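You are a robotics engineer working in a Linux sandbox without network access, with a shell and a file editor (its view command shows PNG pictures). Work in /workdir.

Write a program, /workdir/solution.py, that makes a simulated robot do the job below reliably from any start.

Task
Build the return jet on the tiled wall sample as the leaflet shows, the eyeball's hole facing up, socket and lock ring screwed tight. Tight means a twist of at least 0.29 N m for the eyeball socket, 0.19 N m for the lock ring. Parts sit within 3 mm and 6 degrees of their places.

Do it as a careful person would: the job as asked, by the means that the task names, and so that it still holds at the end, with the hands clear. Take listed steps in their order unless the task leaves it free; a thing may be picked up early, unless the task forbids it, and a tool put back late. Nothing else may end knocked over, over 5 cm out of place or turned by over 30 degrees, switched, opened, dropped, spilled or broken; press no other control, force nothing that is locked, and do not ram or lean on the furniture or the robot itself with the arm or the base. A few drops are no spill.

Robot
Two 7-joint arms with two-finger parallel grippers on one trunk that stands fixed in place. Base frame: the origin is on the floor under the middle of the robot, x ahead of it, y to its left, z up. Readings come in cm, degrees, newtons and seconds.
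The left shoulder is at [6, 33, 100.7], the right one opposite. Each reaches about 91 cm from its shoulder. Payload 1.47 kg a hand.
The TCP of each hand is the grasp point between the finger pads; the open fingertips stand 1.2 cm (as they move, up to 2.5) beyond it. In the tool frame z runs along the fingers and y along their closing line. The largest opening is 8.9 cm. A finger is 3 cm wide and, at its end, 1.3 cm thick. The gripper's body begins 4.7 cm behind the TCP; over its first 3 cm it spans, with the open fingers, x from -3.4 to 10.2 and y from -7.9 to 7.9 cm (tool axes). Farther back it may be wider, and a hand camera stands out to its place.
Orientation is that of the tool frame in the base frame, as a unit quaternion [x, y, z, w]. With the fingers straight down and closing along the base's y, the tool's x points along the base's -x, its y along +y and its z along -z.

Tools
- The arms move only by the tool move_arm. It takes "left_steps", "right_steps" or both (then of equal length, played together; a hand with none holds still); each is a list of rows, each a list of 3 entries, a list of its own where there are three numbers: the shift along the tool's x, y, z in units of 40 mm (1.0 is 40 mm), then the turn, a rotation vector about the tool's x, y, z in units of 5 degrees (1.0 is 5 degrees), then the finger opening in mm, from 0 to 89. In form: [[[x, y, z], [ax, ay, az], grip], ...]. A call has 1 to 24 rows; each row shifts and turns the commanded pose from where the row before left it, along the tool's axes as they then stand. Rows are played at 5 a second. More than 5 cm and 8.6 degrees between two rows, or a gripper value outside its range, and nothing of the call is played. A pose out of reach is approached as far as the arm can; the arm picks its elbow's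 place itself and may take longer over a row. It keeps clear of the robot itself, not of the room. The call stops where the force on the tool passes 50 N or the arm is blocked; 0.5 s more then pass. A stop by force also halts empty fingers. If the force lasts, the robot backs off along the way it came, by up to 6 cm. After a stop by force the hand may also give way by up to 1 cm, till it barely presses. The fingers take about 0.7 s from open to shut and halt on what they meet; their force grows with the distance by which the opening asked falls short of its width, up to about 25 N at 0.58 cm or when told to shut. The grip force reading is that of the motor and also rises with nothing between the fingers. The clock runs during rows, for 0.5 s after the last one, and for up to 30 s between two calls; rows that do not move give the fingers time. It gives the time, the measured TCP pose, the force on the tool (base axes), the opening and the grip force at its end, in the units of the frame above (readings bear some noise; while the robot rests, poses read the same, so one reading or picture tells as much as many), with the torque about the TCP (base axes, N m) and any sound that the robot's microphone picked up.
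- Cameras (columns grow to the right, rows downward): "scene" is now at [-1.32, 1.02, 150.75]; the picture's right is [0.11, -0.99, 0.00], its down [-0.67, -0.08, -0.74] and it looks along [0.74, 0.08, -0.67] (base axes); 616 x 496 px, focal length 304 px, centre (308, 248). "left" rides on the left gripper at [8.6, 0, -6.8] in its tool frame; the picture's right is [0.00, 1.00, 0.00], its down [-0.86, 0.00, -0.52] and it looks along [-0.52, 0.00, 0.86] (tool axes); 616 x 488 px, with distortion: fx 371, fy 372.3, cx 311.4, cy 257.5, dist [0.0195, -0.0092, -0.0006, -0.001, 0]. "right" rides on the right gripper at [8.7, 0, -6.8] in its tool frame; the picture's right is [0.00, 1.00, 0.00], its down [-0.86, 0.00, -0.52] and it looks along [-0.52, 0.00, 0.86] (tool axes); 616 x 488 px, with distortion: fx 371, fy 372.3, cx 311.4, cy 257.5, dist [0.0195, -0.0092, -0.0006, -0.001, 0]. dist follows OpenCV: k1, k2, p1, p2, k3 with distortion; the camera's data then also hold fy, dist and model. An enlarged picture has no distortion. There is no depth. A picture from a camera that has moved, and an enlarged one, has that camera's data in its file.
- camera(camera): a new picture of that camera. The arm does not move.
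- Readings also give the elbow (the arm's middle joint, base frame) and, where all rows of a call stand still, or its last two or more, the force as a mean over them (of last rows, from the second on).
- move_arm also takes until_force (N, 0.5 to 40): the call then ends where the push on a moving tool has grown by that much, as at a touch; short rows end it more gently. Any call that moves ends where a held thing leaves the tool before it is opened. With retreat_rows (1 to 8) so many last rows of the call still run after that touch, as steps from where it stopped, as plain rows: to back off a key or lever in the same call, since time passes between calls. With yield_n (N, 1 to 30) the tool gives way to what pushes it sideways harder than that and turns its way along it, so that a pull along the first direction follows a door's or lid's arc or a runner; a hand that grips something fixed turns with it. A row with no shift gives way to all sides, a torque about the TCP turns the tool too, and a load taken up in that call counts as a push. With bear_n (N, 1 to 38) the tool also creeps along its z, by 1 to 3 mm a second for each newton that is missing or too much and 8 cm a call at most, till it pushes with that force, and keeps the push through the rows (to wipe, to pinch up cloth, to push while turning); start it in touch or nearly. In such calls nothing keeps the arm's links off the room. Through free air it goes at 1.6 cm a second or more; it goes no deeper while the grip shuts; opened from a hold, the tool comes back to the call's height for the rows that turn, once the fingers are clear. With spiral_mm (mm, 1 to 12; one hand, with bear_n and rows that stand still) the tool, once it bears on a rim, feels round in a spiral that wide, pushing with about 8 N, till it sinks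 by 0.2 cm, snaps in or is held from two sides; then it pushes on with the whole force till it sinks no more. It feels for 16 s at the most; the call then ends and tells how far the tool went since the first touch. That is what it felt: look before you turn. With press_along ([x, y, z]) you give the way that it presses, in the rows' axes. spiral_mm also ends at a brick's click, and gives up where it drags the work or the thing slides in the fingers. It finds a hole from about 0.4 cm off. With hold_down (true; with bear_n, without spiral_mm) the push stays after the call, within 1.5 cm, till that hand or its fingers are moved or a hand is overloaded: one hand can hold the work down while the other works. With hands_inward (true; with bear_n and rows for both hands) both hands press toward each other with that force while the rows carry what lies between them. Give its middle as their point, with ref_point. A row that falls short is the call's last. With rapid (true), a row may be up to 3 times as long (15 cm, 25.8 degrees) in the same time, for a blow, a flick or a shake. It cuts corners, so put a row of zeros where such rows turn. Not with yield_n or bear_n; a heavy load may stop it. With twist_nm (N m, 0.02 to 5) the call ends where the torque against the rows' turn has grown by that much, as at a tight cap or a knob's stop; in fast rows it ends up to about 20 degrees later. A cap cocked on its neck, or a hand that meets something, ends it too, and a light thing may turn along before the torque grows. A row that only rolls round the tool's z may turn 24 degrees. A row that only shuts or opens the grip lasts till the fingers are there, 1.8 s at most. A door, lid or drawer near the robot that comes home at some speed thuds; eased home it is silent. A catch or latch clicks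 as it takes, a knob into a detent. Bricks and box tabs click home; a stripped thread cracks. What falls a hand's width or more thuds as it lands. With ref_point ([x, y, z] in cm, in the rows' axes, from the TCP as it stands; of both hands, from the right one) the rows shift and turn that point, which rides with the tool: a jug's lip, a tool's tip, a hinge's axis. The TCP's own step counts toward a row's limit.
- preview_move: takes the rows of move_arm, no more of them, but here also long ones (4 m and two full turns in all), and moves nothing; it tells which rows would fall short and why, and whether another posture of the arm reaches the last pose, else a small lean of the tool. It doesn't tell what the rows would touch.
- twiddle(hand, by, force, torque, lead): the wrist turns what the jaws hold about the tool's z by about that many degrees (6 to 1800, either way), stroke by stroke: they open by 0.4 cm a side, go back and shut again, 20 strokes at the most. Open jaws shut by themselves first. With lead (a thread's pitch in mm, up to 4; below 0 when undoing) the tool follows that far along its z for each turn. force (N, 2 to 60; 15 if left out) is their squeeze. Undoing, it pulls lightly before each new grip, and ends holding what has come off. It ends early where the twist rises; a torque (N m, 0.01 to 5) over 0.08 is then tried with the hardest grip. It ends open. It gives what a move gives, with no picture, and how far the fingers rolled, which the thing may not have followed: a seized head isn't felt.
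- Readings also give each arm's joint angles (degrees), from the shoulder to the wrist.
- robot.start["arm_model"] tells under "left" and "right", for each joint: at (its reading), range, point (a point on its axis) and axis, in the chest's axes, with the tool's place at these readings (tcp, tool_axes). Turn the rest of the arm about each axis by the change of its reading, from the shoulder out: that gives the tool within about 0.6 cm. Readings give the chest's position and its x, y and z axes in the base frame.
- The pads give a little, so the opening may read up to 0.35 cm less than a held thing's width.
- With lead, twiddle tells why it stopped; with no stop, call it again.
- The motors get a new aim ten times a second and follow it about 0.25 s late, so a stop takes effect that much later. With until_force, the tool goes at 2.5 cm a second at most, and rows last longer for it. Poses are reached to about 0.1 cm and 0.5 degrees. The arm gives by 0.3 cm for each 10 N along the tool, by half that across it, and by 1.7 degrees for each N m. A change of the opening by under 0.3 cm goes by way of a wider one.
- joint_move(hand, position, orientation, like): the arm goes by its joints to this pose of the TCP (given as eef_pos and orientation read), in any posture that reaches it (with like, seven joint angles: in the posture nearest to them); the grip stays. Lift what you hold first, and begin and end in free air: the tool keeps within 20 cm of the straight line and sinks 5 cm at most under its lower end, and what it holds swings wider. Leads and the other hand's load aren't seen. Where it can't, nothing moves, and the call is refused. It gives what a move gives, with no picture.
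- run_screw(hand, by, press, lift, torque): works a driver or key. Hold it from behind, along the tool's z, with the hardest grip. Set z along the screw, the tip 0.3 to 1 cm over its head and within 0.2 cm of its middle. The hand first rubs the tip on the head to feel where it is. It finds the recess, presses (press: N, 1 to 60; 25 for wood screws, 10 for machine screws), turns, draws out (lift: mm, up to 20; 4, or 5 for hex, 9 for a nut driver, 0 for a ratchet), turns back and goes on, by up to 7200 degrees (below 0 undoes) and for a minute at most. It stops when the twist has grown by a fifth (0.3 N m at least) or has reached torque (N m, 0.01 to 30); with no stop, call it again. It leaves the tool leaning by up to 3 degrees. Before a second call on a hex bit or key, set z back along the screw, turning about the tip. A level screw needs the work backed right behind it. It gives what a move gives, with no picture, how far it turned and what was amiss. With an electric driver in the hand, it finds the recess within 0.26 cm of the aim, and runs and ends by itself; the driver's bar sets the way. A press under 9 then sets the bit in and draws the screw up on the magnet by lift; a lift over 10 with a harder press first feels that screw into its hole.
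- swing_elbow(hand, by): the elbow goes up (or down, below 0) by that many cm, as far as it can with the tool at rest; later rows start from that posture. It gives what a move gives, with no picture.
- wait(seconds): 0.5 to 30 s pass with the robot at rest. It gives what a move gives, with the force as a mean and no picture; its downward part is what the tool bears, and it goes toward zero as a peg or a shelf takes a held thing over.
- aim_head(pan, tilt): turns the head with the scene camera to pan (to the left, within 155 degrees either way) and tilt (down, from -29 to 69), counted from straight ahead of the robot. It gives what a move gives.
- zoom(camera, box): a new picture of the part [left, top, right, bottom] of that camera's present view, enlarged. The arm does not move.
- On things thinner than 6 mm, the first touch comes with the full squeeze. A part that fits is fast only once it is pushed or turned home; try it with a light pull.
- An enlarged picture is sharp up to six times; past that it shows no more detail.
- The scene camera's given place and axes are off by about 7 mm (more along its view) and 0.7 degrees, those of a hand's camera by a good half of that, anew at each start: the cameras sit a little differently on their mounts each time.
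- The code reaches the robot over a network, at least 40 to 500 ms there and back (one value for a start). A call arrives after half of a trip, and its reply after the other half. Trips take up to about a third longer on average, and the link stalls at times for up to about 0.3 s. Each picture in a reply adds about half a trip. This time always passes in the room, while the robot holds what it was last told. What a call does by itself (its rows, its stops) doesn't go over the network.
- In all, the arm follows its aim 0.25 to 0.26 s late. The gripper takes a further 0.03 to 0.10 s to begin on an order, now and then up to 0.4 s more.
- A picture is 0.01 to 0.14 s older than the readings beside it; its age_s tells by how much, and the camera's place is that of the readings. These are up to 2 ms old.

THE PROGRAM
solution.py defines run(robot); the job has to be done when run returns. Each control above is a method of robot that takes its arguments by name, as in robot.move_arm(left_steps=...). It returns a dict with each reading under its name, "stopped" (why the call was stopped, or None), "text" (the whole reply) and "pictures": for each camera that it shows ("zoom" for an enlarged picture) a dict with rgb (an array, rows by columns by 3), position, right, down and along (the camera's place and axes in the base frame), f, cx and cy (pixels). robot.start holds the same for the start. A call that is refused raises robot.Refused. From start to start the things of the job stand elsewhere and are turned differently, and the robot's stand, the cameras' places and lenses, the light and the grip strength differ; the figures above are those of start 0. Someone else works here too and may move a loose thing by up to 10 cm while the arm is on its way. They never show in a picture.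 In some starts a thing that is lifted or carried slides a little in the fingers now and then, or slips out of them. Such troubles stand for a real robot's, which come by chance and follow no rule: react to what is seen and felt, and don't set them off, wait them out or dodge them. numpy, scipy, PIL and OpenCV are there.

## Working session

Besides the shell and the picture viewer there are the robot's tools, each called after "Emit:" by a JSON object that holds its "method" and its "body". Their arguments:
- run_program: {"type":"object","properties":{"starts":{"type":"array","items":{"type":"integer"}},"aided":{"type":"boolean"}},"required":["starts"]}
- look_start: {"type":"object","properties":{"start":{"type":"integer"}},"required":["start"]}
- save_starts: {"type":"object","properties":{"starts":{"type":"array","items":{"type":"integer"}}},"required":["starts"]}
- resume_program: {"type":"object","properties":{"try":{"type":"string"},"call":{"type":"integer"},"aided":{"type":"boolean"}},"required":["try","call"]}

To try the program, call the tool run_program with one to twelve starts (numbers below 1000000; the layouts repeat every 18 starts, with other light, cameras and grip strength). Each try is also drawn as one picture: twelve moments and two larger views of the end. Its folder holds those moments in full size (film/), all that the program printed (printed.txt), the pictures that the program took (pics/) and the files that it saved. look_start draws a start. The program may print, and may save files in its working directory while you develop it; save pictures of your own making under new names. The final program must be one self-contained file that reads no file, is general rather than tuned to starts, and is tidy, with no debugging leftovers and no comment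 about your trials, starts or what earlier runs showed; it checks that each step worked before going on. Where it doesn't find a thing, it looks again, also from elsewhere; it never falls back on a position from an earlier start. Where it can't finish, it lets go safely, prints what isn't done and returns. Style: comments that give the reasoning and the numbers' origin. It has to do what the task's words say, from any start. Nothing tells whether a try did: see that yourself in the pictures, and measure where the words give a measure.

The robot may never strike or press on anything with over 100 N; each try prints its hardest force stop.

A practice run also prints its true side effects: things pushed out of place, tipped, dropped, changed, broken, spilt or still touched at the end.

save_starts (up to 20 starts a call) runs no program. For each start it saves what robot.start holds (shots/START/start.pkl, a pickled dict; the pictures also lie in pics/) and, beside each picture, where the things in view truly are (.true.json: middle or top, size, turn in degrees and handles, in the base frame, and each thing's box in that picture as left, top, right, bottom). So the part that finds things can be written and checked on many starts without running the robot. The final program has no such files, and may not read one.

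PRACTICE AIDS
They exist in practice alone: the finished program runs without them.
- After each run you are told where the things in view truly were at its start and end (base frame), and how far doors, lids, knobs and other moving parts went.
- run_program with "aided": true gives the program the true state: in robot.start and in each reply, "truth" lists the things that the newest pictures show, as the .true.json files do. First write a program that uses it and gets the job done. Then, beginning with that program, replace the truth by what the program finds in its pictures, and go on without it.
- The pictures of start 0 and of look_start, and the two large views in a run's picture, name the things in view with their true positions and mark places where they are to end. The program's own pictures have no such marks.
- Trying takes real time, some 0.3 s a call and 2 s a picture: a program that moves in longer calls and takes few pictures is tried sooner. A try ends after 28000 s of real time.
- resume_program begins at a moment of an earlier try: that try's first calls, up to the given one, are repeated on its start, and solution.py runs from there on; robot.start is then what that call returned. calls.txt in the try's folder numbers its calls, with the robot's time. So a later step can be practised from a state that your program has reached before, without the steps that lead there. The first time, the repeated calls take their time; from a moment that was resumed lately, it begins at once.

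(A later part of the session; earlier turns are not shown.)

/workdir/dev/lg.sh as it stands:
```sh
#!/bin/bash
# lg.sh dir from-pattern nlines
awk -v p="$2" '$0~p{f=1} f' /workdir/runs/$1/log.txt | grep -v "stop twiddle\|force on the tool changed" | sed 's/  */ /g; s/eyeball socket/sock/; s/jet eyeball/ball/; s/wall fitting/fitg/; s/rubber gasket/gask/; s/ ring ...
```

```bash
cd /workdir/runs; ../dev/lg.sh 022_start2 "install eyeball" 90 | grep -v "fit fitg\|n111\|n37\|n74\|n1 0.[0-2]" | cut -c1-135 | head -64;  echo; ../dev/lg.sh 022_start7 "install face" 6;  ../dev/lg.sh 022_start7 "install lock" 70 | tail -22
```

```text
 103 147.1 === install sock
 103 147.1 approach sock left
 106 152.0 grip [ 61.94 -23.1 78.68] roll -0 lean 0.0 room 5.32
 109 155.9 fit sock n1 0.92 mid [ 61.94 -23.08 76.22] foot z 74.03 tilt 0.1 TRUE [61.9, -23.1, 76.2] z[74.0, 78.4] tilt 0
 109 155.9 pick sock right
 109 155.9 grip [ 61.91 -23.09 78.67] roll -0 lean 0.0 room 5.31
 115 164.5 reached [ 0.08 -0.1 -0.03]
 118 169.3 fit sock n1 0.89 mid [ 61.91 -23.04 82.35] foot z 80.16 tilt 0.0 TRUE [61.9, -23.0, 82.3] z[80.1, 84.6] tilt 0
 118 169.3 held [-0.06 -0. 4.65] skew 0.0 gap 5.61
 118 169.3 insert sock right
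 119 171.4 stop move_arm stopped in row 7 (right hand): the held thing left the tool; the commanded pose is now the measured one
 119 171.4 !! TROUBLE a move stopped in row 7 (right hand): the held thing left the tool
 119 171.4 recover sock right
 120 172.8 find_fitting right
 124 176.3 search sock right
 124 176.3 survey right
 128 180.6 fit sock n1 0.42 mid [ 64.87 -28.96 76.69] foot z 74.50 tilt 1.2 TRUE [65.0, -29.4, 76.2] z[74.0, 78.4] tilt 180
 128 180.6 approach sock right
 128 180.6 grip [ 64.13 -29.41 77.54] roll -0 lean 60.0 room 2.57
 131 187.5 fit sock n1 0.99 mid [ 64.94 -29.34 76.11] foot z 78.30 tilt 179.8 TRUE [65.0, -29.4, 76.2] z[74.0, 78.4] tilt 180
 131 187.5 pick sock right
 131 187.5 grip [ 64. -29.4 77.49] roll -0 lean 60.0 room 2.50
 135 195.3 reached [ 0.06 -0.04 -0.05]
 138 200.0 fit sock n1 0.96 mid [ 65.05 -29.35 82.14] foot z 84.33 tilt 179.5 TRUE [65.1, -29.4, 82.2] z[80.0, 84.4] tilt 180
 138 200.0 held [ 1.26 -0.05 0.31] skew 120.5 gap 5.71
 138 200.0 set_down sock right
 142 205.9 fit sock n1 0.55 mid [58.48 -6.88 83.05] foot z 85.13 tilt 161.9 TRUE [58.7, -7.0, 82.8] z[79.5, 86.1] tilt 163
 142 205.9 fit sock n22 0.99 mid [58.62 -6.96 82.76] foot z 84.85 tilt 162.6 TRUE [58.7, -7.0, 82.8] z[79.5, 86.1] tilt 163
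 142 205.9 held [0.88 0.08 0.57] skew 119.9 gap 5.71
 146 220.1 letgo [-6.65 -6.76 0.55]
 147 221.0 approach sock right
 147 221.0 grip [58.8 -6.75 82.67] roll 0 lean 0.0 room 2.70
 151 228.8 fit sock n61 0.55 mid [58.23 -6.45 80.5 ] foot z 80.32 tilt 85.2 TRUE [58.4, -6.4, 80.7] z[76.3, 85.2] tilt 77
 151 228.8 !! TROUBLE the sock is not where it was
 151 228.8 recover sock right
 152 231.1 find_fitting right
 155 233.2 search sock right
 155 233.2 survey right
 160 236.2 fit sock n1 0.32 mid [ 69.8 -21.26 74.97] foot z 72.79 tilt 5.8 TRUE [58.4, -6.4, 80.7] z[76.3, 85.2] tilt 77
 161 236.2 fit sock n2 0.36 mid [64.68 -0.38 79.87] foot z 77.70 tilt 6.9 TRUE [58.4, -6.4, 80.7] z[76.3, 85.2] tilt 77
 161 236.2 survey right
 166 242.6 fit sock n2 0.46 mid [63.96 0.36 81.27] foot z 79.08 tilt 1.0 TRUE [58.4, -6.4, 80.7] z[76.3, 85.2] tilt 77
 166 242.6 survey right
 172 248.1 fit sock n2 0.35 mid [64.77 0.28 79.78] foot z 77.59 tilt 2.6 TRUE [58.4, -6.4, 80.7] z[76.3, 85.2] tilt 77
 172 248.1 survey right
 177 255.0 fit sock n1 0.31 mid [ 68.72 -21.52 76.08] foot z 73.90 tilt 2.5 TRUE [58.4, -6.4, 80.7] z[76.3, 85.2] tilt 77
 177 255.0 survey right
 182 259.7 fit sock n1 0.31 mid [ 69.42 -21.56 75.52] foot z 73.34 tilt 5.1 TRUE [58.4, -6.4, 80.7] z[76.3, 85.2] tilt 77
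 182 259.7 survey right
 186 266.9 survey right
 191 271.1 survey right
 198 278.6 fit sock n1 0.34 mid [58.21 -6.11 80.84] foot z 78.65 tilt 3.0 TRUE [58.4, -6.4, 80.7] z[76.3, 85.2] tilt 77
 199 278.6 fit sock n2 0.43 mid [63.55 1.99 81.96] foot z 79.77 tilt 2.2 TRUE [58.4, -6.4, 80.7] z[76.3, 85.2] tilt 77
 199 278.6 survey left
 203 283.6 fit sock n1 0.35 mid [58. -6.04 80.28] foot z 78.09 tilt 0.8 TRUE [58.4, -6.4, 80.7] z[76.3, 85.2] tilt 77
 203 283.6 survey left
 209 290.5 approach sock right
 209 290.5 grip [57.74 -6.29 83.98] roll 73 lean 40.1 room 1.75
 212 296.9 fit sock n61 0.46 mid [58.36 -6.47 80.81] foot z 79.80 tilt 62.4 TRUE [58.4, -6.4, 80.7] z[76.3, 85.2] tilt 77
 212 296.9 !! TROUBLE the sock is not where it was
 212 296.9 recover sock right
 213 298.7 find_fitting right

 74 132.5 === install face
 74 132.5 approach face left
 74 132.5 grip [71.18 24.66 75.48] roll -10 lean 0.0 room 1.31
 79 140.7 fit face n1 0.03 mid [70.12 25.44 75.49] foot z 74.98 tilt 2.5 TRUE [74.3, 18.4, 74.5] z[74.0, 75.1] tilt 0
 79 140.7 fit face n61 0.12 mid [71.42 23.19 74.24] foot z 74.03 tilt 65.3 TRUE [74.3, 18.4, 74.5] z[74.0, 75.1] tilt 0
 79 140.7 !! TROUBLE the face is not where it was
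 194 449.4 fit lock n1 0.90 mid [65.44 0.02 85.56] foot z 84.46 tilt 0.6 TRUE [65.4, 0.0, 85.6] z[84.4, 86.7] tilt 0
 194 449.4 held [ 0.05 -0.02 2.49] skew 0.5 gap 5.61
 194 449.4 fit fitg n1 0.90 mid [65.48 0. 78.66] foot z 78.31 tilt 0.0 
 199 455.6 fit lock n1 0.86 mid [65.41 0.01 83.34] foot z 82.24 tilt 0.2 TRUE [65.4, 0.0, 83.4] z[82.2, 84.5] tilt 0
 199 455.6 held [ 0.1 -0.01 2.49] skew 0.4 gap 5.61
 202 468.1 start_thread [ 0. -0.03 2.93] [-3.0, -2.3, 4.4]
 202 468.1 letgo [ 0. -0.02 2.93]
 203 469.8 approach lock right
 203 469.8 grip [65.47 0.01 83.87] roll 0 lean 0.2 room 0.78
 207 477.4 fit lock n1 0.76 mid [65.46 0.01 82.34] foot z 81.24 tilt 0.2 TRUE [65.5, 0.0, 82.4] z[81.2, 83.5] tilt 0
 207 477.4 fit fitg n1 0.88 mid [65.49 0.01 78.66] foot z 78.31 tilt 0.0 
 207 477.4 screw lock right
 212 488.1 reached [0.09 0.01 0.04]
 216 529.2 twiddle 748.4053909693193 0.1 rolled 541.0 [65.45, 0.04, 83.44]
 217 541.5 twiddle 50 0.34 rolled 2.0 [65.44, -0.0, 83.44]
 218 553.1 twiddle 50 0.34 rolled 2.0 [65.44, -0.01, 83.42]
 218 553.1 approach lock right
 218 553.1 grip [65.49 0.01 83.4 ] roll 0 lean 0.0 room 0.79
 222 560.0 fit lock n1 0.80 mid [65.45 -0.02 81.98] foot z 80.88 tilt 0.3 TRUE [65.4, 0.0, 82.0] z[80.9, 83.2] tilt 0
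 222 560.0 fit fitg n1 0.90 mid [65.49 0. 78.66] foot z 78.31 tilt 0.0 
 226 566.9 FINAL [65.3, -0.1, 78.5] z[78.3, 78.7] tilt 0 | [65.5, -0.1, 79.2] z[78.7, 79.8] tilt 0 | [65.4, 0.0, 79.6] z[77.4, 81.8] tilt 0 | [65.4, 0
 226 566.9 END cpu 30
```

View /workdir/runs/022_start2/film.png

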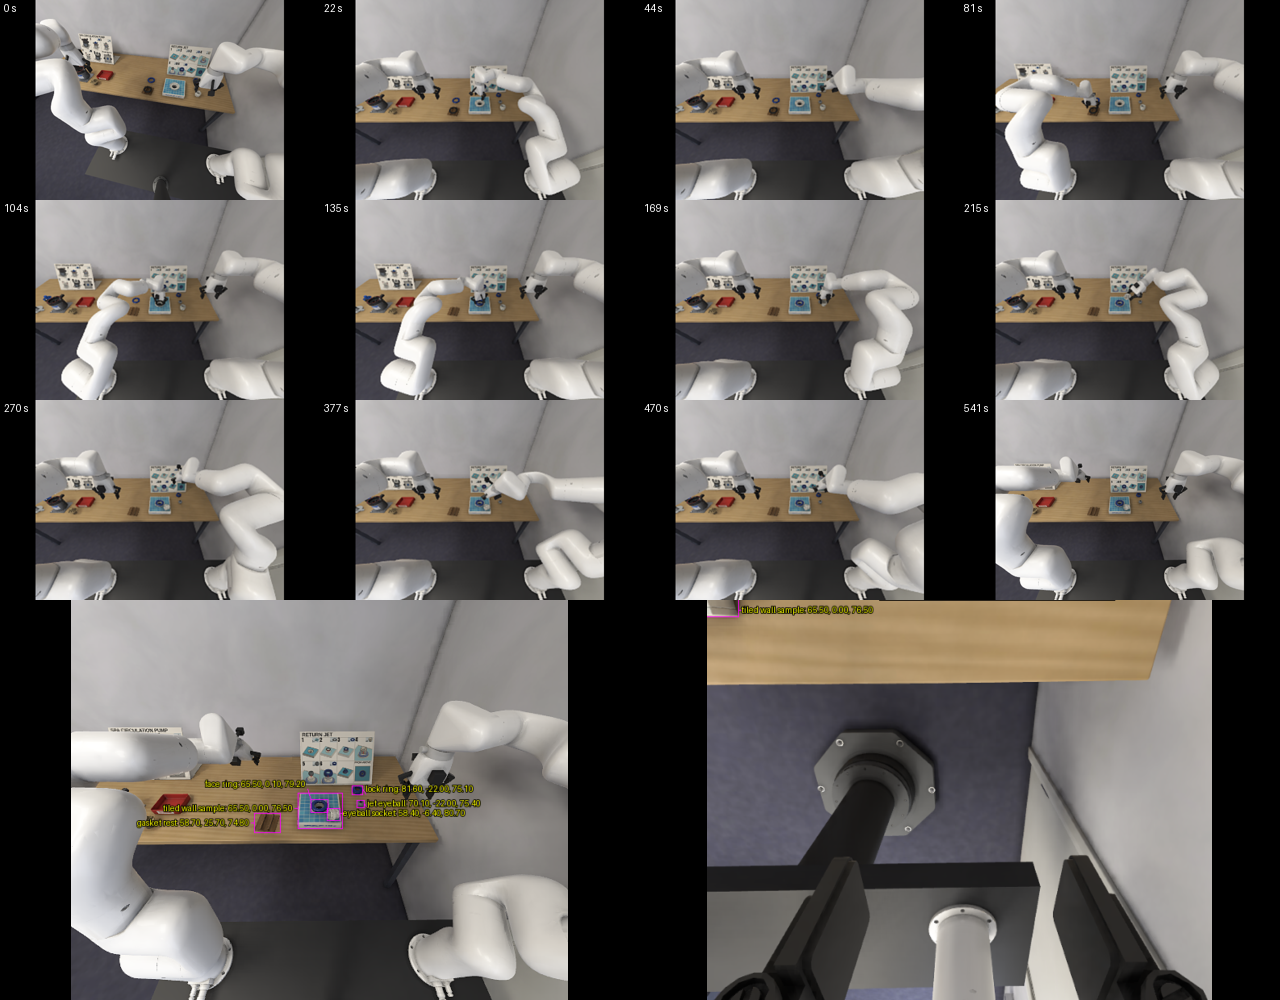

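```bash
cd /workdir/dev; wc -l p*.py dbg.py; cat p1_head.py p2_see.py
```

```text
  194 p1_head.py
  184 p2_see.py
   98 p3_find.py
  134 p4_arm.py
  596 p5_job.py
   71 dbg.py
 1277 total
"""Build the return jet: gasket, face ring, socket, eyeball, lock ring, in the leaflet's order.

Every part is a body of revolution, so each is found by fitting its turned outline to the
edges in an enlarged picture.  Lengths are in cm, angles in degrees, all in the base frame.
"""
from collections import namedtuple
from itertools import product

import cv2
import numpy as np
from scipy.optimize import least_squares
from scipy.spatial.transform import Rotation

UP = np.array([0.0, 0.0, 1.0])


class Trouble(Exception):
    """A step did not work and is worth another try; the text says what was seen or felt."""


class Lost(Exception):
    """The job cannot be finished."""


# ---------------------------------------------------------------- geometry

def unit(v):
    v = np.asarray(v, float)
    return v / np.maximum(np.linalg.norm(v, axis=-1, keepdims=True), 1e-12)


def rot(vector):
    return Rotation.from_rotvec(np.asarray(vector, float), degrees=True).as_matrix()


def rotvec(matrix):
    return Rotation.from_matrix(matrix).as_rotvec(degrees=True)


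def angle(a, b):
    return float(np.degrees(np.arccos(np.clip(unit(a) @ unit(b), -1, 1))))


def swing(a, b):
    """Rotation vector of the shortest turn that takes direction a to b."""
    normal = np.cross(a, b)
    if np.linalg.norm(normal) < 1e-9:
        normal = np.cross(a, [0.6, 0.8, 0.0])
    return unit(normal) * angle(a, b)


def heading(degrees):
    return np.array([np.cos(np.radians(degrees)), np.sin(np.radians(degrees)), 0.0])


def bearing(v):
    return float(np.degrees(np.arctan2(v[1], v[0])))


def wrap(degrees):
    return (degrees + 180) % 360 - 180


def apart(a, b):
    """Horizontal distance."""
    return float(np.hypot(a[0] - b[0], a[1] - b[1]))


# Where a part is: the middle of its underside, and the direction of its top.
Pose = namedtuple("Pose", "foot axis")


class Shape:
    """A body of revolution, given by its section as (radius, height) corners, anticlockwise.

    A corner with a third entry of 0 is rounded, fluted or threaded and shows no clean circle.
    """

    CELL = 0.02

    def __init__(self, name, colour, section):
        self.name, self.colour = name, colour
        self.section = np.array([corner[:2] for corner in section], float)
        self.sharp = np.array([len(corner) == 2 for corner in section])
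        self.radius, self.height = self.section.max(axis=0)
        self.low = self.section[:, 1].min()
        cells = np.round((self.section - [0, self.low]) / self.CELL).astype(np.int32) + 4
        solid = np.zeros(cells.max(axis=0)[::-1] + 5, np.uint8)
        cv2.fillPoly(solid, [cells], 1)
        # Shrunk a little, so that a point on the surface does not hide itself.
        self.solid = cv2.erode(solid, np.ones((3, 3), np.uint8)).astype(bool)

    def middle(self, pose):
        return pose.foot + pose.axis * self.height / 2

    def posed(self, middle, axis):
        return Pose(np.asarray(middle, float) - axis * self.height / 2, axis)

    def depth(self, axis):
        """How far the lowest point lies under the foot."""
        side = np.hypot(axis[0], axis[1])
        return float(np.max(self.section[:, 0] * side - self.section[:, 1] * axis[2]))

    def lowest(self, pose):
        return pose.foot[2] - self.depth(pose.axis)

    def highest(self, pose):
        return pose.foot[2] + self.depth(-pose.axis)

    def resting(self, xy, axis, level):
        """The pose with its middle over xy and its lowest point at that level."""
        return self.posed([xy[0], xy[1], level + self.depth(axis) + axis[2] * self.height / 2], axis)

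    def hides(self, pose, points, eye):
        """Which of the points this body hides from the eye."""
        rays = unit(eye - points)
        nearest = np.einsum("ij,ij->i", self.middle(pose) - points, rays)
        span = np.hypot(self.radius, self.height)
        steps = np.maximum(nearest - span, 0.1)[:, None] + np.arange(0, 2 * span, 0.12)
        q = (points - pose.foot)[:, None] + rays[:, None] * steps[..., None]
        z = q @ pose.axis
        r = np.sqrt(np.maximum((q * q).sum(axis=-1) - z * z, 0))
        rows = np.clip((z - self.low) / self.CELL + 4.5, 0, self.solid.shape[0] - 1).astype(int)
        columns = np.clip(r / self.CELL + 4.5, 0, self.solid.shape[1] - 1).astype(int)
        return self.solid[rows, columns].any(axis=1)

    def outline(self, pose, eye, spacing):
        """Points and tangents of the circles and silhouettes that face the eye."""
        frame = rot(swing(UP, pose.axis))
        ex, ey, ez = (eye - pose.foot) @ frame
        points, tangents = [], []
        for r, z in self.section[self.sharp]:
            phi = np.linspace(0, 2 * np.pi, int(2 * np.pi * r / spacing), endpoint=False)
            points.append(np.c_[r * np.cos(phi), r * np.sin(phi), z + 0 * phi])
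            tangents.append(np.c_[-np.sin(phi), np.cos(phi), 0 * phi])
        for a, b in zip(self.section, np.roll(self.section, -1, axis=0)):
            dr, dz = unit(b - a)
            if dz < 0.2:
                continue
            # An outer cone is seen edge-on where its normal stands square to the line of sight.
            cosine = (dz * a[0] + dr * (ez - a[1])) / (dz * max(np.hypot(ex, ey), 1e-6))
            if abs(cosine) < 1:
                count = max(1, round(np.linalg.norm(b - a) / spacing))
                r, z = (a + np.outer((np.arange(count) + 0.5) / count, b - a)).T
                for phi in np.arctan2(ey, ex) + np.arccos(cosine) * np.array([-1, 1]):
                    points.append(np.c_[r * np.cos(phi), r * np.sin(phi), z])
                    tangents.append(np.tile([dr * np.cos(phi), dr * np.sin(phi), dz], (count, 1)))
        return np.vstack(points) @ frame.T + pose.foot, np.vstack(tangents) @ frame.T

    def skin(self, pose):
        """Points spread over the surface, for checking its colour."""
        ends = np.roll(self.section, -1, axis=0)
        wide = np.linalg.norm(ends - self.section, axis=1) > 0.3
        r, z = ((self.section + ends) / 2)[wide].T[:, :, None]
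        phi = np.radians(np.arange(0, 360, 20))
        local = np.stack([r * np.cos(phi), r * np.sin(phi), z + 0 * phi], axis=-1).reshape(-1, 3)
        return local @ rot(swing(UP, pose.axis)).T + pose.foot


class Ball(Shape):
    """The eyeball: a sphere with a bore, flattened alike at both ends."""

    def __init__(self, name, colour, radius, height, bore):
        limit = np.arcsin(height / 2 / radius)
        arc = [(radius * np.cos(a), height / 2 + radius * np.sin(a), 0) for a in np.linspace(-limit, limit, 9)]
        super().__init__(name, colour, [(bore, 0), arc[0][:2], *arc[1:-1], arc[-1][:2], (bore, height)])

    def outline(self, pose, eye, spacing):
        points, tangents = super().outline(pose, eye, spacing)
        middle = self.middle(pose)
        flats = abs((points - middle) @ pose.axis) > self.height / 2 - 1e-6
        # A sphere's silhouette is a circle, slightly nearer to the eye than its middle.
        share = self.radius / np.linalg.norm(eye - middle)
        frame = rot(swing(UP, eye - middle))
        phi = np.linspace(0, 2 * np.pi, int(2 * np.pi * self.radius / spacing), endpoint=False)
        side = np.sqrt(1 - share ** 2)
        rim = self.radius * np.c_[side * np.cos(phi), side * np.sin(phi), share + 0 * phi] @ frame.T
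        along = np.c_[-np.sin(phi), np.cos(phi), 0 * phi] @ frame.T
        there = abs(rim @ pose.axis) < self.height / 2
        return np.vstack([points[flats], middle + rim[there]]), np.vstack([tangents[flats], along[there]])


# Sections measured in close-ups from several sides.  The fitting's foot is the floor of its recess.
FITTING = Shape("wall fitting", "white", [
    (2.42, -0.5, 0), (4.8, -0.5, 0), (4.8, 0.7), (4.57, 0.7), (4.29, 0.38), (4.29, 0, 0), (2.54, 0), (2.42, -0.13)])
GASKET = Shape("rubber gasket", "black", [(2.58, 0), (4.18, 0), (4.18, 0.32), (2.58, 0.32)])
FACE_RING = Shape("face ring", "navy", [(2.49, 0), (4.19, 0), (4.19, 0.71), (3.8, 1.02), (2.68, 1.02), (2.49, 0.81)])
SOCKET = Shape("eyeball socket", "white", [
    (1.21, 0), (2.1, 0, 0), (2.33, 0.28), (2.33, 2.4, 0), (2.8, 2.4, 0), (2.8, 3.25, 0), (2.38, 3.3, 0),
    (2.38, 4.24), (2.28, 4.38), (2.01, 4.38), (2.01, 4.11), (1.21, 2.99)])
EYEBALL = Ball("jet eyeball", "grey", radius=1.9, height=2.9, bore=0.89)
LOCK_RING = Shape("lock ring", "navy", [
    (2.49, 0), (2.85, 0), (2.85, 1.4), (2.6, 2.2), (1.71, 2.2), (1.71, 1.9, 0), (2.49, 1.5, 0)])
PARTS = (GASKET, FACE_RING, SOCKET, EYEBALL, LOCK_RING)


# ---------------------------------------------------------------- pictures and outline fitting

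def tip_depth(gap):
    """How far the fingertips stand beyond the TCP: each swings on a 5.5 cm link (checked by touch)."""
    return np.sqrt(5.5 ** 2 - (gap / 2 - 0.9) ** 2) - 2.98


class View:
    """One picture with its camera.  mount corrects the camera's stated place: a shift and a turn
    in its own axes.  hand is (TCP, tool axes, opening) where fingers reach into the picture."""

    def __init__(self, picture, mount=np.zeros(6), hand=None):
        self.rgb = np.asarray(picture["rgb"])
        self.size = np.array(self.rgb.shape[1::-1])
        self.f = picture["f"]
        self.centre = np.array([picture["cx"], picture["cy"]]) - 0.5
        self.stated = (np.asarray(picture["position"], float),
                       np.array([picture[k] for k in ("right", "down", "along")], float).T)
        self.hand = hand
        self.smooth = cv2.GaussianBlur(self.rgb.astype(np.float32), (0, 0), 1.0)
        self.remount(mount)

    def remount(self, mount):
        place, axes = self.stated
        self.eye, self.axes = place + axes @ mount[:3], axes @ rot(mount[3:])

    def project(self, points):
        q = (points - self.eye) @ self.axes
        return self.centre + self.f * q[..., :2] / np.maximum(q[..., 2:], 1e-3)

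    def ray(self, pixel):
        return unit(self.axes @ np.append((np.asarray(pixel) - self.centre) / self.f, 1))

    def at_level(self, pixel, z):
        ray = self.ray(pixel)
        return self.eye + ray * (z - self.eye[2]) / ray[2]

    def scale(self, point):
        """Pixels to the cm at that point."""
        return self.f / max((point - self.eye) @ self.axes[:, 2], 1.0)

    def sample(self, pixels):
        pixels = pixels.astype(np.float32)
        return cv2.remap(self.smooth, pixels[..., 0], pixels[..., 1], cv2.INTER_LINEAR,
                         borderMode=cv2.BORDER_REPLICATE)

    def sees(self, points, solids=()):
        """Which points are in the frame, behind neither a finger nor one of the (shape, pose) solids."""
        pixels = self.project(points)
        seen = ((pixels > 3) & (pixels < self.size - 4)).all(axis=1)
        if self.hand is not None:
            tcp, tool, gap = self.hand
            start, way = (points - tcp) @ tool, (self.eye - points) @ tool + 1e-9
            for side in (-1, 1):
                for length, thickness in ((0.0, 1.4), (3.0, 3.5)):
                    a = (np.array([-1.6, side * (gap / 2 - 0.05), -6]) - start) / way
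                    b = (np.array([1.6, side * (gap / 2 + thickness), tip_depth(gap) + 0.1 - length]) - start) / way
                    seen &= np.minimum(a, b).max(axis=1) > np.minimum(np.maximum(a, b).min(axis=1), 1)
        for shape, pose in solids:
            if seen.any():
                seen[seen] = ~shape.hides(pose, points[seen], self.eye)
        return seen

    def outline(self, shape, pose, others=(), spacing=0.22):
        """The visible outline: points in space, their pixels, and unit normals in the picture."""
        points, tangents = shape.outline(pose, self.eye, spacing)
        seen = self.sees(points, [(shape, pose), *others])
        points, tangents = points[seen], tangents[seen]
        pixels = self.project(points)
        along = unit(self.project(points + 0.01 * tangents) - pixels)
        return points, pixels, along[:, ::-1] * [1, -1]

    def edges(self, pixels, normals, reach):
        """For each pixel, the offset to the best edge across it within reach, and that edge's
        contrast in grey levels per pixel, less any contrast that runs the other way."""
        offsets = np.arange(-np.ceil(reach) - 1, np.ceil(reach) + 1.1, 0.5)
        line = pixels[:, None] + normals[:, None] * offsets[:, None]
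        aside = normals[:, None, ::-1] * [1, -1]
        before, after = self.sample(line - aside), self.sample(line + aside)
        colours = (before + after) / 2
        slope = np.linalg.norm(colours[:, 2:] - colours[:, :-2], axis=-1)
        a, b, c, offsets = slope[:, :-2], slope[:, 1:-1], slope[:, 2:], offsets[2:-2]
        contrast = np.where((b >= a) & (b >= c), b - np.linalg.norm(after - before, axis=-1)[:, 2:-2] / 2, 0)
        best = np.arange(len(pixels)), (np.sqrt(contrast.clip(0)) * np.exp(-(offsets / reach) ** 2)).argmax(axis=1)
        between = 0.25 * (a - c)[best] / np.minimum((a - 2 * b + c)[best], -1e-6)
        return offsets[best[1]] + between.clip(-0.25, 0.25), contrast[best]

    def edge_maps(self, shrink):
        """Edge strength across each of 12 directions in the shrunk picture, saturating at 1."""
        small = cv2.resize(self.smooth, None, fx=shrink, fy=shrink, interpolation=cv2.INTER_AREA)
        gx, gy = (cv2.Sobel(small, cv2.CV_32F, *d, scale=1 / 8) for d in ((1, 0), (0, 1)))
        across = [np.linalg.norm(gx * np.cos(a) + gy * np.sin(a), axis=-1) for a in np.arange(12) * np.pi / 12]
        clean = [np.maximum(across[k] - 2 * across[(k + 6) % 12], 0) for k in range(12)]
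        return [cv2.GaussianBlur((m / (m + 5)).astype(np.float32), (0, 0), 0.8) for m in clean]


# A fitted pose, and the share of the visible outline that lies on an edge in the picture.
Fit = namedtuple("Fit", "pose match")
FAINT = 1.5     # grey levels per pixel; weaker edges are not told from the cameras' grain


def refine(view, shape, pose, others=(), level=None):
    """Pull the outline onto the nearest edges.  With level, the part stays upright at that height."""
    free = [0, 1] if level is not None else [0, 1, 2, 3, 4]
    scale = view.scale(shape.middle(pose))
    for reach in (0.16, 0.12, 0.08, 0.06, 0.04, 0.04):
        reach = max(reach * scale, 2.0)
        points, pixels, normals = view.outline(shape, pose, others)
        if len(points) < 25:
            return Fit(pose, 0.0)
        offsets, contrast = view.edges(pixels, normals, reach)
        middle, frame = shape.middle(pose), rot(swing(UP, pose.axis))
        motions = [*np.eye(3), *(np.cross(frame[:, k], points - middle) * np.pi / 180 for k in (0, 1))]
        slopes = np.stack([((view.project(points + 0.01 * motions[k]) - pixels) * normals).sum(axis=1) * 100
                           for k in free], axis=1)
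        step = np.zeros(5)
        for _ in range(5):
            weight = contrast.clip(0, 4 * FAINT) / (4 * FAINT) / (1 + (3 * (slopes @ step[free] - offsets) / reach) ** 2)
            damping = np.diag(np.array([1, 1, 1, 0.01, 0.01])[free])
            step[free] = np.linalg.solve((slopes.T * weight) @ slopes + damping, (slopes.T * weight) @ offsets)
        pose = shape.posed(middle + step[:3], rot(frame[:, :2] @ step[3:]) @ pose.axis)
    on_edge = (contrast > FAINT) & (abs(slopes @ step[free] - offsets) < max(0.03 * scale, 1.0))
    return Fit(pose, float(on_edge.mean()))


def fit(view, shape, guesses, slack, others=(), upright=False, keep=3):
    """Slide each guessed pose up to slack cm over the picture, then refine the best few."""
    middle = shape.middle(guesses[0])
    shrink = min(1.0, 13 / view.scale(middle))
    margin = int(slack * view.scale(middle) * shrink) + 1
    maps = [np.pad(m, margin + 1) for m in view.edge_maps(shrink)]
    found = []
    for guess in guesses:
        _, pixels, normals = view.outline(shape, guess, others, spacing=0.35)
        if len(pixels) < 15:
            continue
        corners = np.round((pixels + 0.5) * shrink + 0.5).astype(int)
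        bins = np.round(np.arctan2(normals[:, 1], normals[:, 0]) * 12 / np.pi).astype(int) % 12
        total = sum(maps[k][v:v + 2 * margin + 1, u:u + 2 * margin + 1] for (u, v), k in zip(corners, bins))
        v, u = np.unravel_index(total.argmax(), total.shape)
        middle = shape.middle(guess)
        pixel = view.project(middle) + (np.array([u, v]) - margin) / shrink
        if upright or slack > 1.5:
            middle = view.at_level(pixel, middle[2])
        else:
            middle = view.eye + view.ray(pixel) * np.linalg.norm(middle - view.eye)
        found.append((total.max() / (len(pixels) + 20), shape.posed(middle, guess.axis)))
    found.sort(key=lambda entry: -entry[0])
    fits = [refine(view, shape, pose, others, pose.foot[2] if upright else None) for _, pose in found[:keep]]
    return max(fits, key=lambda f: f.match, default=Fit(guesses[0], 0.0))


def sighting(view, pose):
    """The fitting's clear edges in a view: (view, points on the fitting, their pixels, normals)."""
    points, pixels, normals = view.outline(FITTING, pose)
    offsets, contrast = view.edges(pixels, normals, 2.0)
    good = contrast > 2 * FAINT
    local = (points - pose.foot) @ rot(swing(UP, pose.axis))
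    return view, local[good], (pixels + normals * offsets[:, None])[good], normals[good]


def calibrate(sightings, foot, felt):
    """Camera mount and the fitting's foot that agree with all sightings of it.

    The hand is turned and leant between them, which tells a shift of the camera from a shift of
    the fitting.  felt says that the foot's height is known by touch.  Returns the mount, the foot
    and the median distance of outline from edge.
    """
    def misses(x):
        out = []
        for view, local, edges, normals in sightings:
            view.remount(x[:6])
            out.append(((view.project(local + x[6:]) - edges) * normals).sum(axis=1) / view.scale(foot))
        return np.concatenate(out)

    def errors(x):
        # The arm's own error of about 0.03 cm is common to the some 300 edges of a view, so each
        # counts as if good to 0.3; the mounts are said to be off by about 0.4 cm and degrees.
        return np.r_[misses(x) / 0.3, x[:6] / 0.4, (x[8] - foot[2]) / (0.01 if felt else 10)]

    x = least_squares(errors, np.r_[np.zeros(6), foot]).x
    return x[:6], x[6:], float(np.median(abs(misses(x))))
```

```bash
cd /workdir/dev; cat p3_find.py p4_arm.py
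```

```text
# ---------------------------------------------------------------- finding things by colour

def tones(rgb):
    """Logarithms of green, red / green and blue / green; the 6 damps the grain in the dark."""
    red, green, blue = np.moveaxis(np.log(np.asarray(rgb, np.float32) + 6), -1, 0)
    return np.stack([green, red - green, blue - green], axis=-1)


WOOD = np.array([4.9, 0.2, -0.35])      # the bench's tones in average light


def wood_tones(view):
    """The bench's own tones in this picture, which give the light and the camera's colour cast."""
    all_tones = tones(view.smooth[::4, ::4]).reshape(-1, 3)
    warm = (abs(all_tones - WOOD) < [0.9, 0.15, 0.2]).all(axis=1)
    return np.median(all_tones[warm], axis=0) if warm.mean() > 0.1 else WOOD


def has_colour(colour, rgb, wood):
    """Against the wood, (red, blue) is about (-0.14, 0.25) for white, grey and black, (-0.43, 0.82)
    for the navy rings and (-0.6, 0.45) for the tiles; black is a third as bright as the wood."""
    light, red, blue = np.moveaxis(tones(rgb) - wood, -1, 0)
    if colour == "wood":
        return (blue < 0.14) & (red > -0.1)
    if colour == "navy":
        return (blue > 0.5) & (blue + red > 0.15)
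    if colour == "tiles":
        return (red < -0.35) & (blue > 0.2) & (blue + red < 0.15)
    darkest, brightest = {"black": (-9, -0.5), "grey": (-1.2, 0.3), "white": (-0.6, 9)}[colour]
    return (0.14 < blue) & (blue < 0.5) & (-0.35 < red) & (red < -0.04) & (darkest < light) & (light < brightest)


def spots(view, shape, wood, level):
    """Up to four patches of the part's colour and size, best first: (pixel, whether wood is round it)."""
    radius = shape.radius * view.scale(view.at_level(view.centre, level))
    span = np.arange(-int(1.4 * radius), int(1.4 * radius) + 1)
    distance = np.hypot(*np.meshgrid(span, span)) / radius
    disc, around = distance < 1, (distance > 1.1) & (distance < 1.4)
    coloured, wooden = (has_colour(c, view.smooth, wood).astype(np.float32) for c in (shape.colour, "wood"))
    score = cv2.filter2D(coloured, -1, disc / disc.sum() - around / around.sum())
    wooden = cv2.filter2D(wooden, -1, around / around.sum())
    found = []
    while len(found) < 4 and score.max() > 0.22:
        row, column = np.unravel_index(score.argmax(), score.shape)
        cv2.circle(score, (int(column), int(row)), int(2 * radius), 0, -1)
        if view.sees(view.at_level((column, row), level)[None])[0]:
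            found.append(((column, row), wooden[row, column] > 0.3))
    return found


def recognise(view, shape, rounds, slack, wood, others, enough):
    """The best fit that has the part's colour.  Each round is a list of guesses; the later,
    less likely ones are tried only while the match is not enough, and have to do clearly better."""
    best = Fit(None, 0.0)
    for guesses in rounds:
        found = fit(view, shape, guesses, slack, others)
        skin = shape.skin(found.pose)
        skin = skin[view.sees(skin, [(shape, found.pose), *others])]
        if (found.match > best.match + 0.04 and len(skin) > 3
                and has_colour(shape.colour, view.sample(view.project(skin)[None]), wood).mean() > 0.5):
            best = found
        if best.match > enough:
            break
    # The gasket and the eyeball are alike at both ends.
    if best.match and shape in (GASKET, EYEBALL) and best.pose.axis[2] < 0:
        return Fit(shape.posed(shape.middle(best.pose), -best.pose.axis), best.match)
    return best


def leanings(axis, *tilts):
    """The axis leant by each of the tilts, every 30 degrees round."""
    frame = rot(swing(UP, axis))
    return [frame @ rot(heading(way) * tilt) @ UP for tilt in tilts for way in range(0, 360, 30)]


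def tile_patch(view):
    """The middle of the tiles; their 19.2 cm square gives the distance.  None if they are not seen."""
    mask = has_colour("tiles", view.rgb, WOOD).astype(np.uint8)
    mask = cv2.morphologyEx(mask, cv2.MORPH_CLOSE, np.ones((5, 5), np.uint8))
    patches = cv2.findContours(mask, cv2.RETR_EXTERNAL, cv2.CHAIN_APPROX_SIMPLE)[0]
    for patch in sorted(patches, key=cv2.contourArea, reverse=True)[:2]:
        corners = np.array([view.at_level(pixel, view.eye[2] - 70)[:2] for pixel in patch[:, 0]], np.float32)
        middle, sides, _ = cv2.minAreaRect(corners)
        if cv2.contourArea(patch) > 600 and min(sides) > 0.8 * max(sides):
            return view.eye + (np.array([*middle, view.eye[2] - 70]) - view.eye) * 19.2 / np.mean(sides)
    return None


def line_bearing(view, centre, inner, outer, fold):
    """Bearing of the straight lines on a level ring round centre: fold 2 if parallel, 4 if a grid."""
    x, y = np.meshgrid(*[np.arange(-outer, outer, 0.08)] * 2)
    points = centre + np.stack([x, y, 0 * x], axis=-1)
    along_y, along_x = np.gradient(view.sample(view.project(points))[..., 0])
    use = (np.hypot(x, y) >= inner) & (np.hypot(x, y) < outer) & view.sees(points.reshape(-1, 3)).reshape(x.shape)
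    slopes = (along_x + 1j * along_y)[use]
    return float(np.degrees(np.angle(np.sum(abs(slopes) ** 2 * np.exp(1j * fold * np.angle(slopes))))) / fold + 90)


# ---------------------------------------------------------------- one arm with its camera

DOWN = np.diag([-1.0, 1.0, -1.0])       # fingers straight down, closing along the base's y
WIDEST = 8.9


class Arm:
    """Moves are straight lines.  An attitude is a roll (0: the camera points away from the
    shoulder) and a lean (a rotation vector); keeping the roll inside ROLLS keeps the last
    joint, which stops at 175 degrees, from swinging the elbow out."""

    ROLLS = 160

    def __init__(self, robot, name):
        self.robot, self.name, self.reply = robot, name, robot.start
        self.side = 1 if name == "left" else -1
        self.shoulder = np.add(robot.start["chest position"], robot.start["arm_model"][name]["point"][0])
        self.home = self.shoulder + [40, 0, 5]      # parked clear of the bench and the other arm
        self.opening = WIDEST
        self.mount, self.wood = np.zeros(6), WOOD
        self.lens = robot.start["pictures"][name]
        camera = View(self.lens)
        self.camera = (camera.eye - self.tcp) @ self.tool, self.tool.T @ camera.axes

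    @property
    def tcp(self):
        return np.array(self.reply[self.name + "_eef_pos"], float)

    @property
    def tool(self):
        return Rotation.from_quat(self.reply[self.name + "_orientation"]).as_matrix()

    @property
    def gap(self):
        return self.reply[self.name + "_finger_gap"]

    @property
    def roll(self):
        return self.angles(self.tcp, self.tool)[0]

    def call(self, control, **arguments):
        try:
            self.reply = getattr(self.robot, control)(**arguments)
        except self.robot.Refused as refusal:
            raise Trouble(f"{control} is refused: {refusal}") from refusal
        return self.reply["stopped"]

    def attitude(self, point, roll, lean=(0, 0, 0)):
        return rot(lean) @ rot(UP * (bearing(point - self.shoulder) + 180 - roll)) @ DOWN

    def angles(self, point, tool):
        lean = swing(-UP, tool[:, 2])
        return wrap(bearing(point - self.shoulder) - bearing((rot(-lean) @ tool)[:, 0])), lean

    def pitched(self, point, roll, pitch):
        """The attitude leant about the closing line; a pitch over 0 raises the camera's side."""
        return self.attitude(point, roll, pitch * heading(bearing(point - self.shoulder) - roll - 90))

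    def wrist(self, tcp, tool):
        """From the arm model: the wrist lies 24.7 behind the TCP and 7.6 toward the shoulder."""
        back = self.shoulder - tcp
        return tcp - 24.7 * tool[:, 2] + 7.6 * unit(back - tool[:, 2] * (back @ tool[:, 2]))

    def reaches(self, tcp, tool):
        """The stretched arm spans 64.9 from shoulder to wrist, of which 1 is kept in reserve."""
        return (np.linalg.norm(self.wrist(tcp, tool) - self.shoulder) < 63.9
                and abs(self.angles(tcp, tool)[0]) <= self.ROLLS)

    def play(self, poses, **options):
        """Go through the (tcp, tool) poses, one row each.  Returns why it stopped, or None."""
        poses = [(self.tcp, self.tool), *poses]
        rows = [[((q - p) @ a / 4).tolist(), (rotvec(a.T @ b) / 5).tolist(), 10 * self.opening]
                for (p, a), (q, b) in zip(poses, poses[1:])]
        for first in range(0, len(rows), 24):
            if self.call("move_arm", **{self.name + "_steps": rows[first:first + 24]}, **options):
                break
        return self.reply["stopped"]

    def line(self, tcp, tool, step):
        """Poses on the way from here to there, at most step cm and 8 degrees apart."""
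        start = self.tcp
        (roll, lean), (new_roll, new_lean) = self.angles(start, self.tool), self.angles(tcp, tool)
        joint = -self.side * self.reply[self.name + "_joint angles"][6]
        roll = joint + wrap(roll - joint)
        turn = (abs(new_roll - roll) + np.linalg.norm(new_lean - lean)
                + 2 * abs(wrap(bearing(tcp - self.shoulder) - bearing(start - self.shoulder))))
        count = int(max(np.linalg.norm(tcp - start) / step, turn / 8)) + 1
        shares = np.arange(1, count + 1) / count
        points = start + np.outer(shares, tcp - start)
        return [(p, self.attitude(p, roll + s * (new_roll - roll), lean + s * (new_lean - lean)))
                for p, s in zip(points, shares)]

    def go(self, tcp, tool=None, step=4.0, within=0.6, wary=False):
        """A move through free air; a wary one is slow and ends at a touch of 8 N.
        The joints stick by about 1 mm, so a fine move is repeated."""
        tool = self.tool if tool is None else tool
        for _ in range(4):
            stopped = self.play(self.line(tcp, tool, step), **({"until_force": 8} if wary else {}))
            if stopped:
                raise Trouble("a move " + stopped.split(";")[0])
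            if np.linalg.norm(self.tcp - tcp) < within and np.linalg.norm(rotvec(self.tool.T @ tool)) < 0.4 + 3 * within:
                return
        if np.linalg.norm(self.tcp - tcp) > within + 0.5:
            raise Trouble(f"the {self.name} hand does not get to {np.round(tcp, 1)}")

    def feel(self, tcp, force=3.0, step=0.25):
        """Move slowly toward tcp until something is touched.  Returns whether it was."""
        return bool(self.play(self.line(tcp, self.tool, step), until_force=force))

    def grip(self, opening):
        self.opening = opening
        self.play([(self.tcp, self.tool)])

    def unwind(self, tcp):
        """Go by the joints to the plain elbow-up posture, which keeps the elbow off the walls."""
        self.call("joint_move", hand=self.name, position=tcp.tolist(),
                  orientation=Rotation.from_matrix(self.attitude(tcp, 0)).as_quat().tolist(),
                  like=[-self.side * bearing(tcp - self.shoulder), 25, 0, 95, 0, 60, 0])

    def look(self, point=None, radius=None):
        """The camera's whole view without distortion, or the part within radius of point, enlarged."""
        size = np.array(self.lens["rgb"].shape[1::-1])
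        corner, span = np.zeros(2), size
        if point is not None:
            place, axes = self.camera
            q = ((point - self.tcp) @ self.tool - place) @ axes
            depth = max(q[2], 5.0)
            span = size * np.clip(2 * radius * self.lens["f"] / depth / size[1], 1 / 6, 1)
            pixel = self.lens["f"] * q[:2] / depth + [self.lens["cx"], self.lens["cy"]]
            corner = np.clip(pixel - span / 2, 0, size - span)
        reply = self.robot.zoom(camera=self.name, box=[int(c) for c in (*corner, *(corner + span))])
        return View(reply["pictures"]["zoom"], self.mount, (self.tcp, self.tool, self.gap))
```

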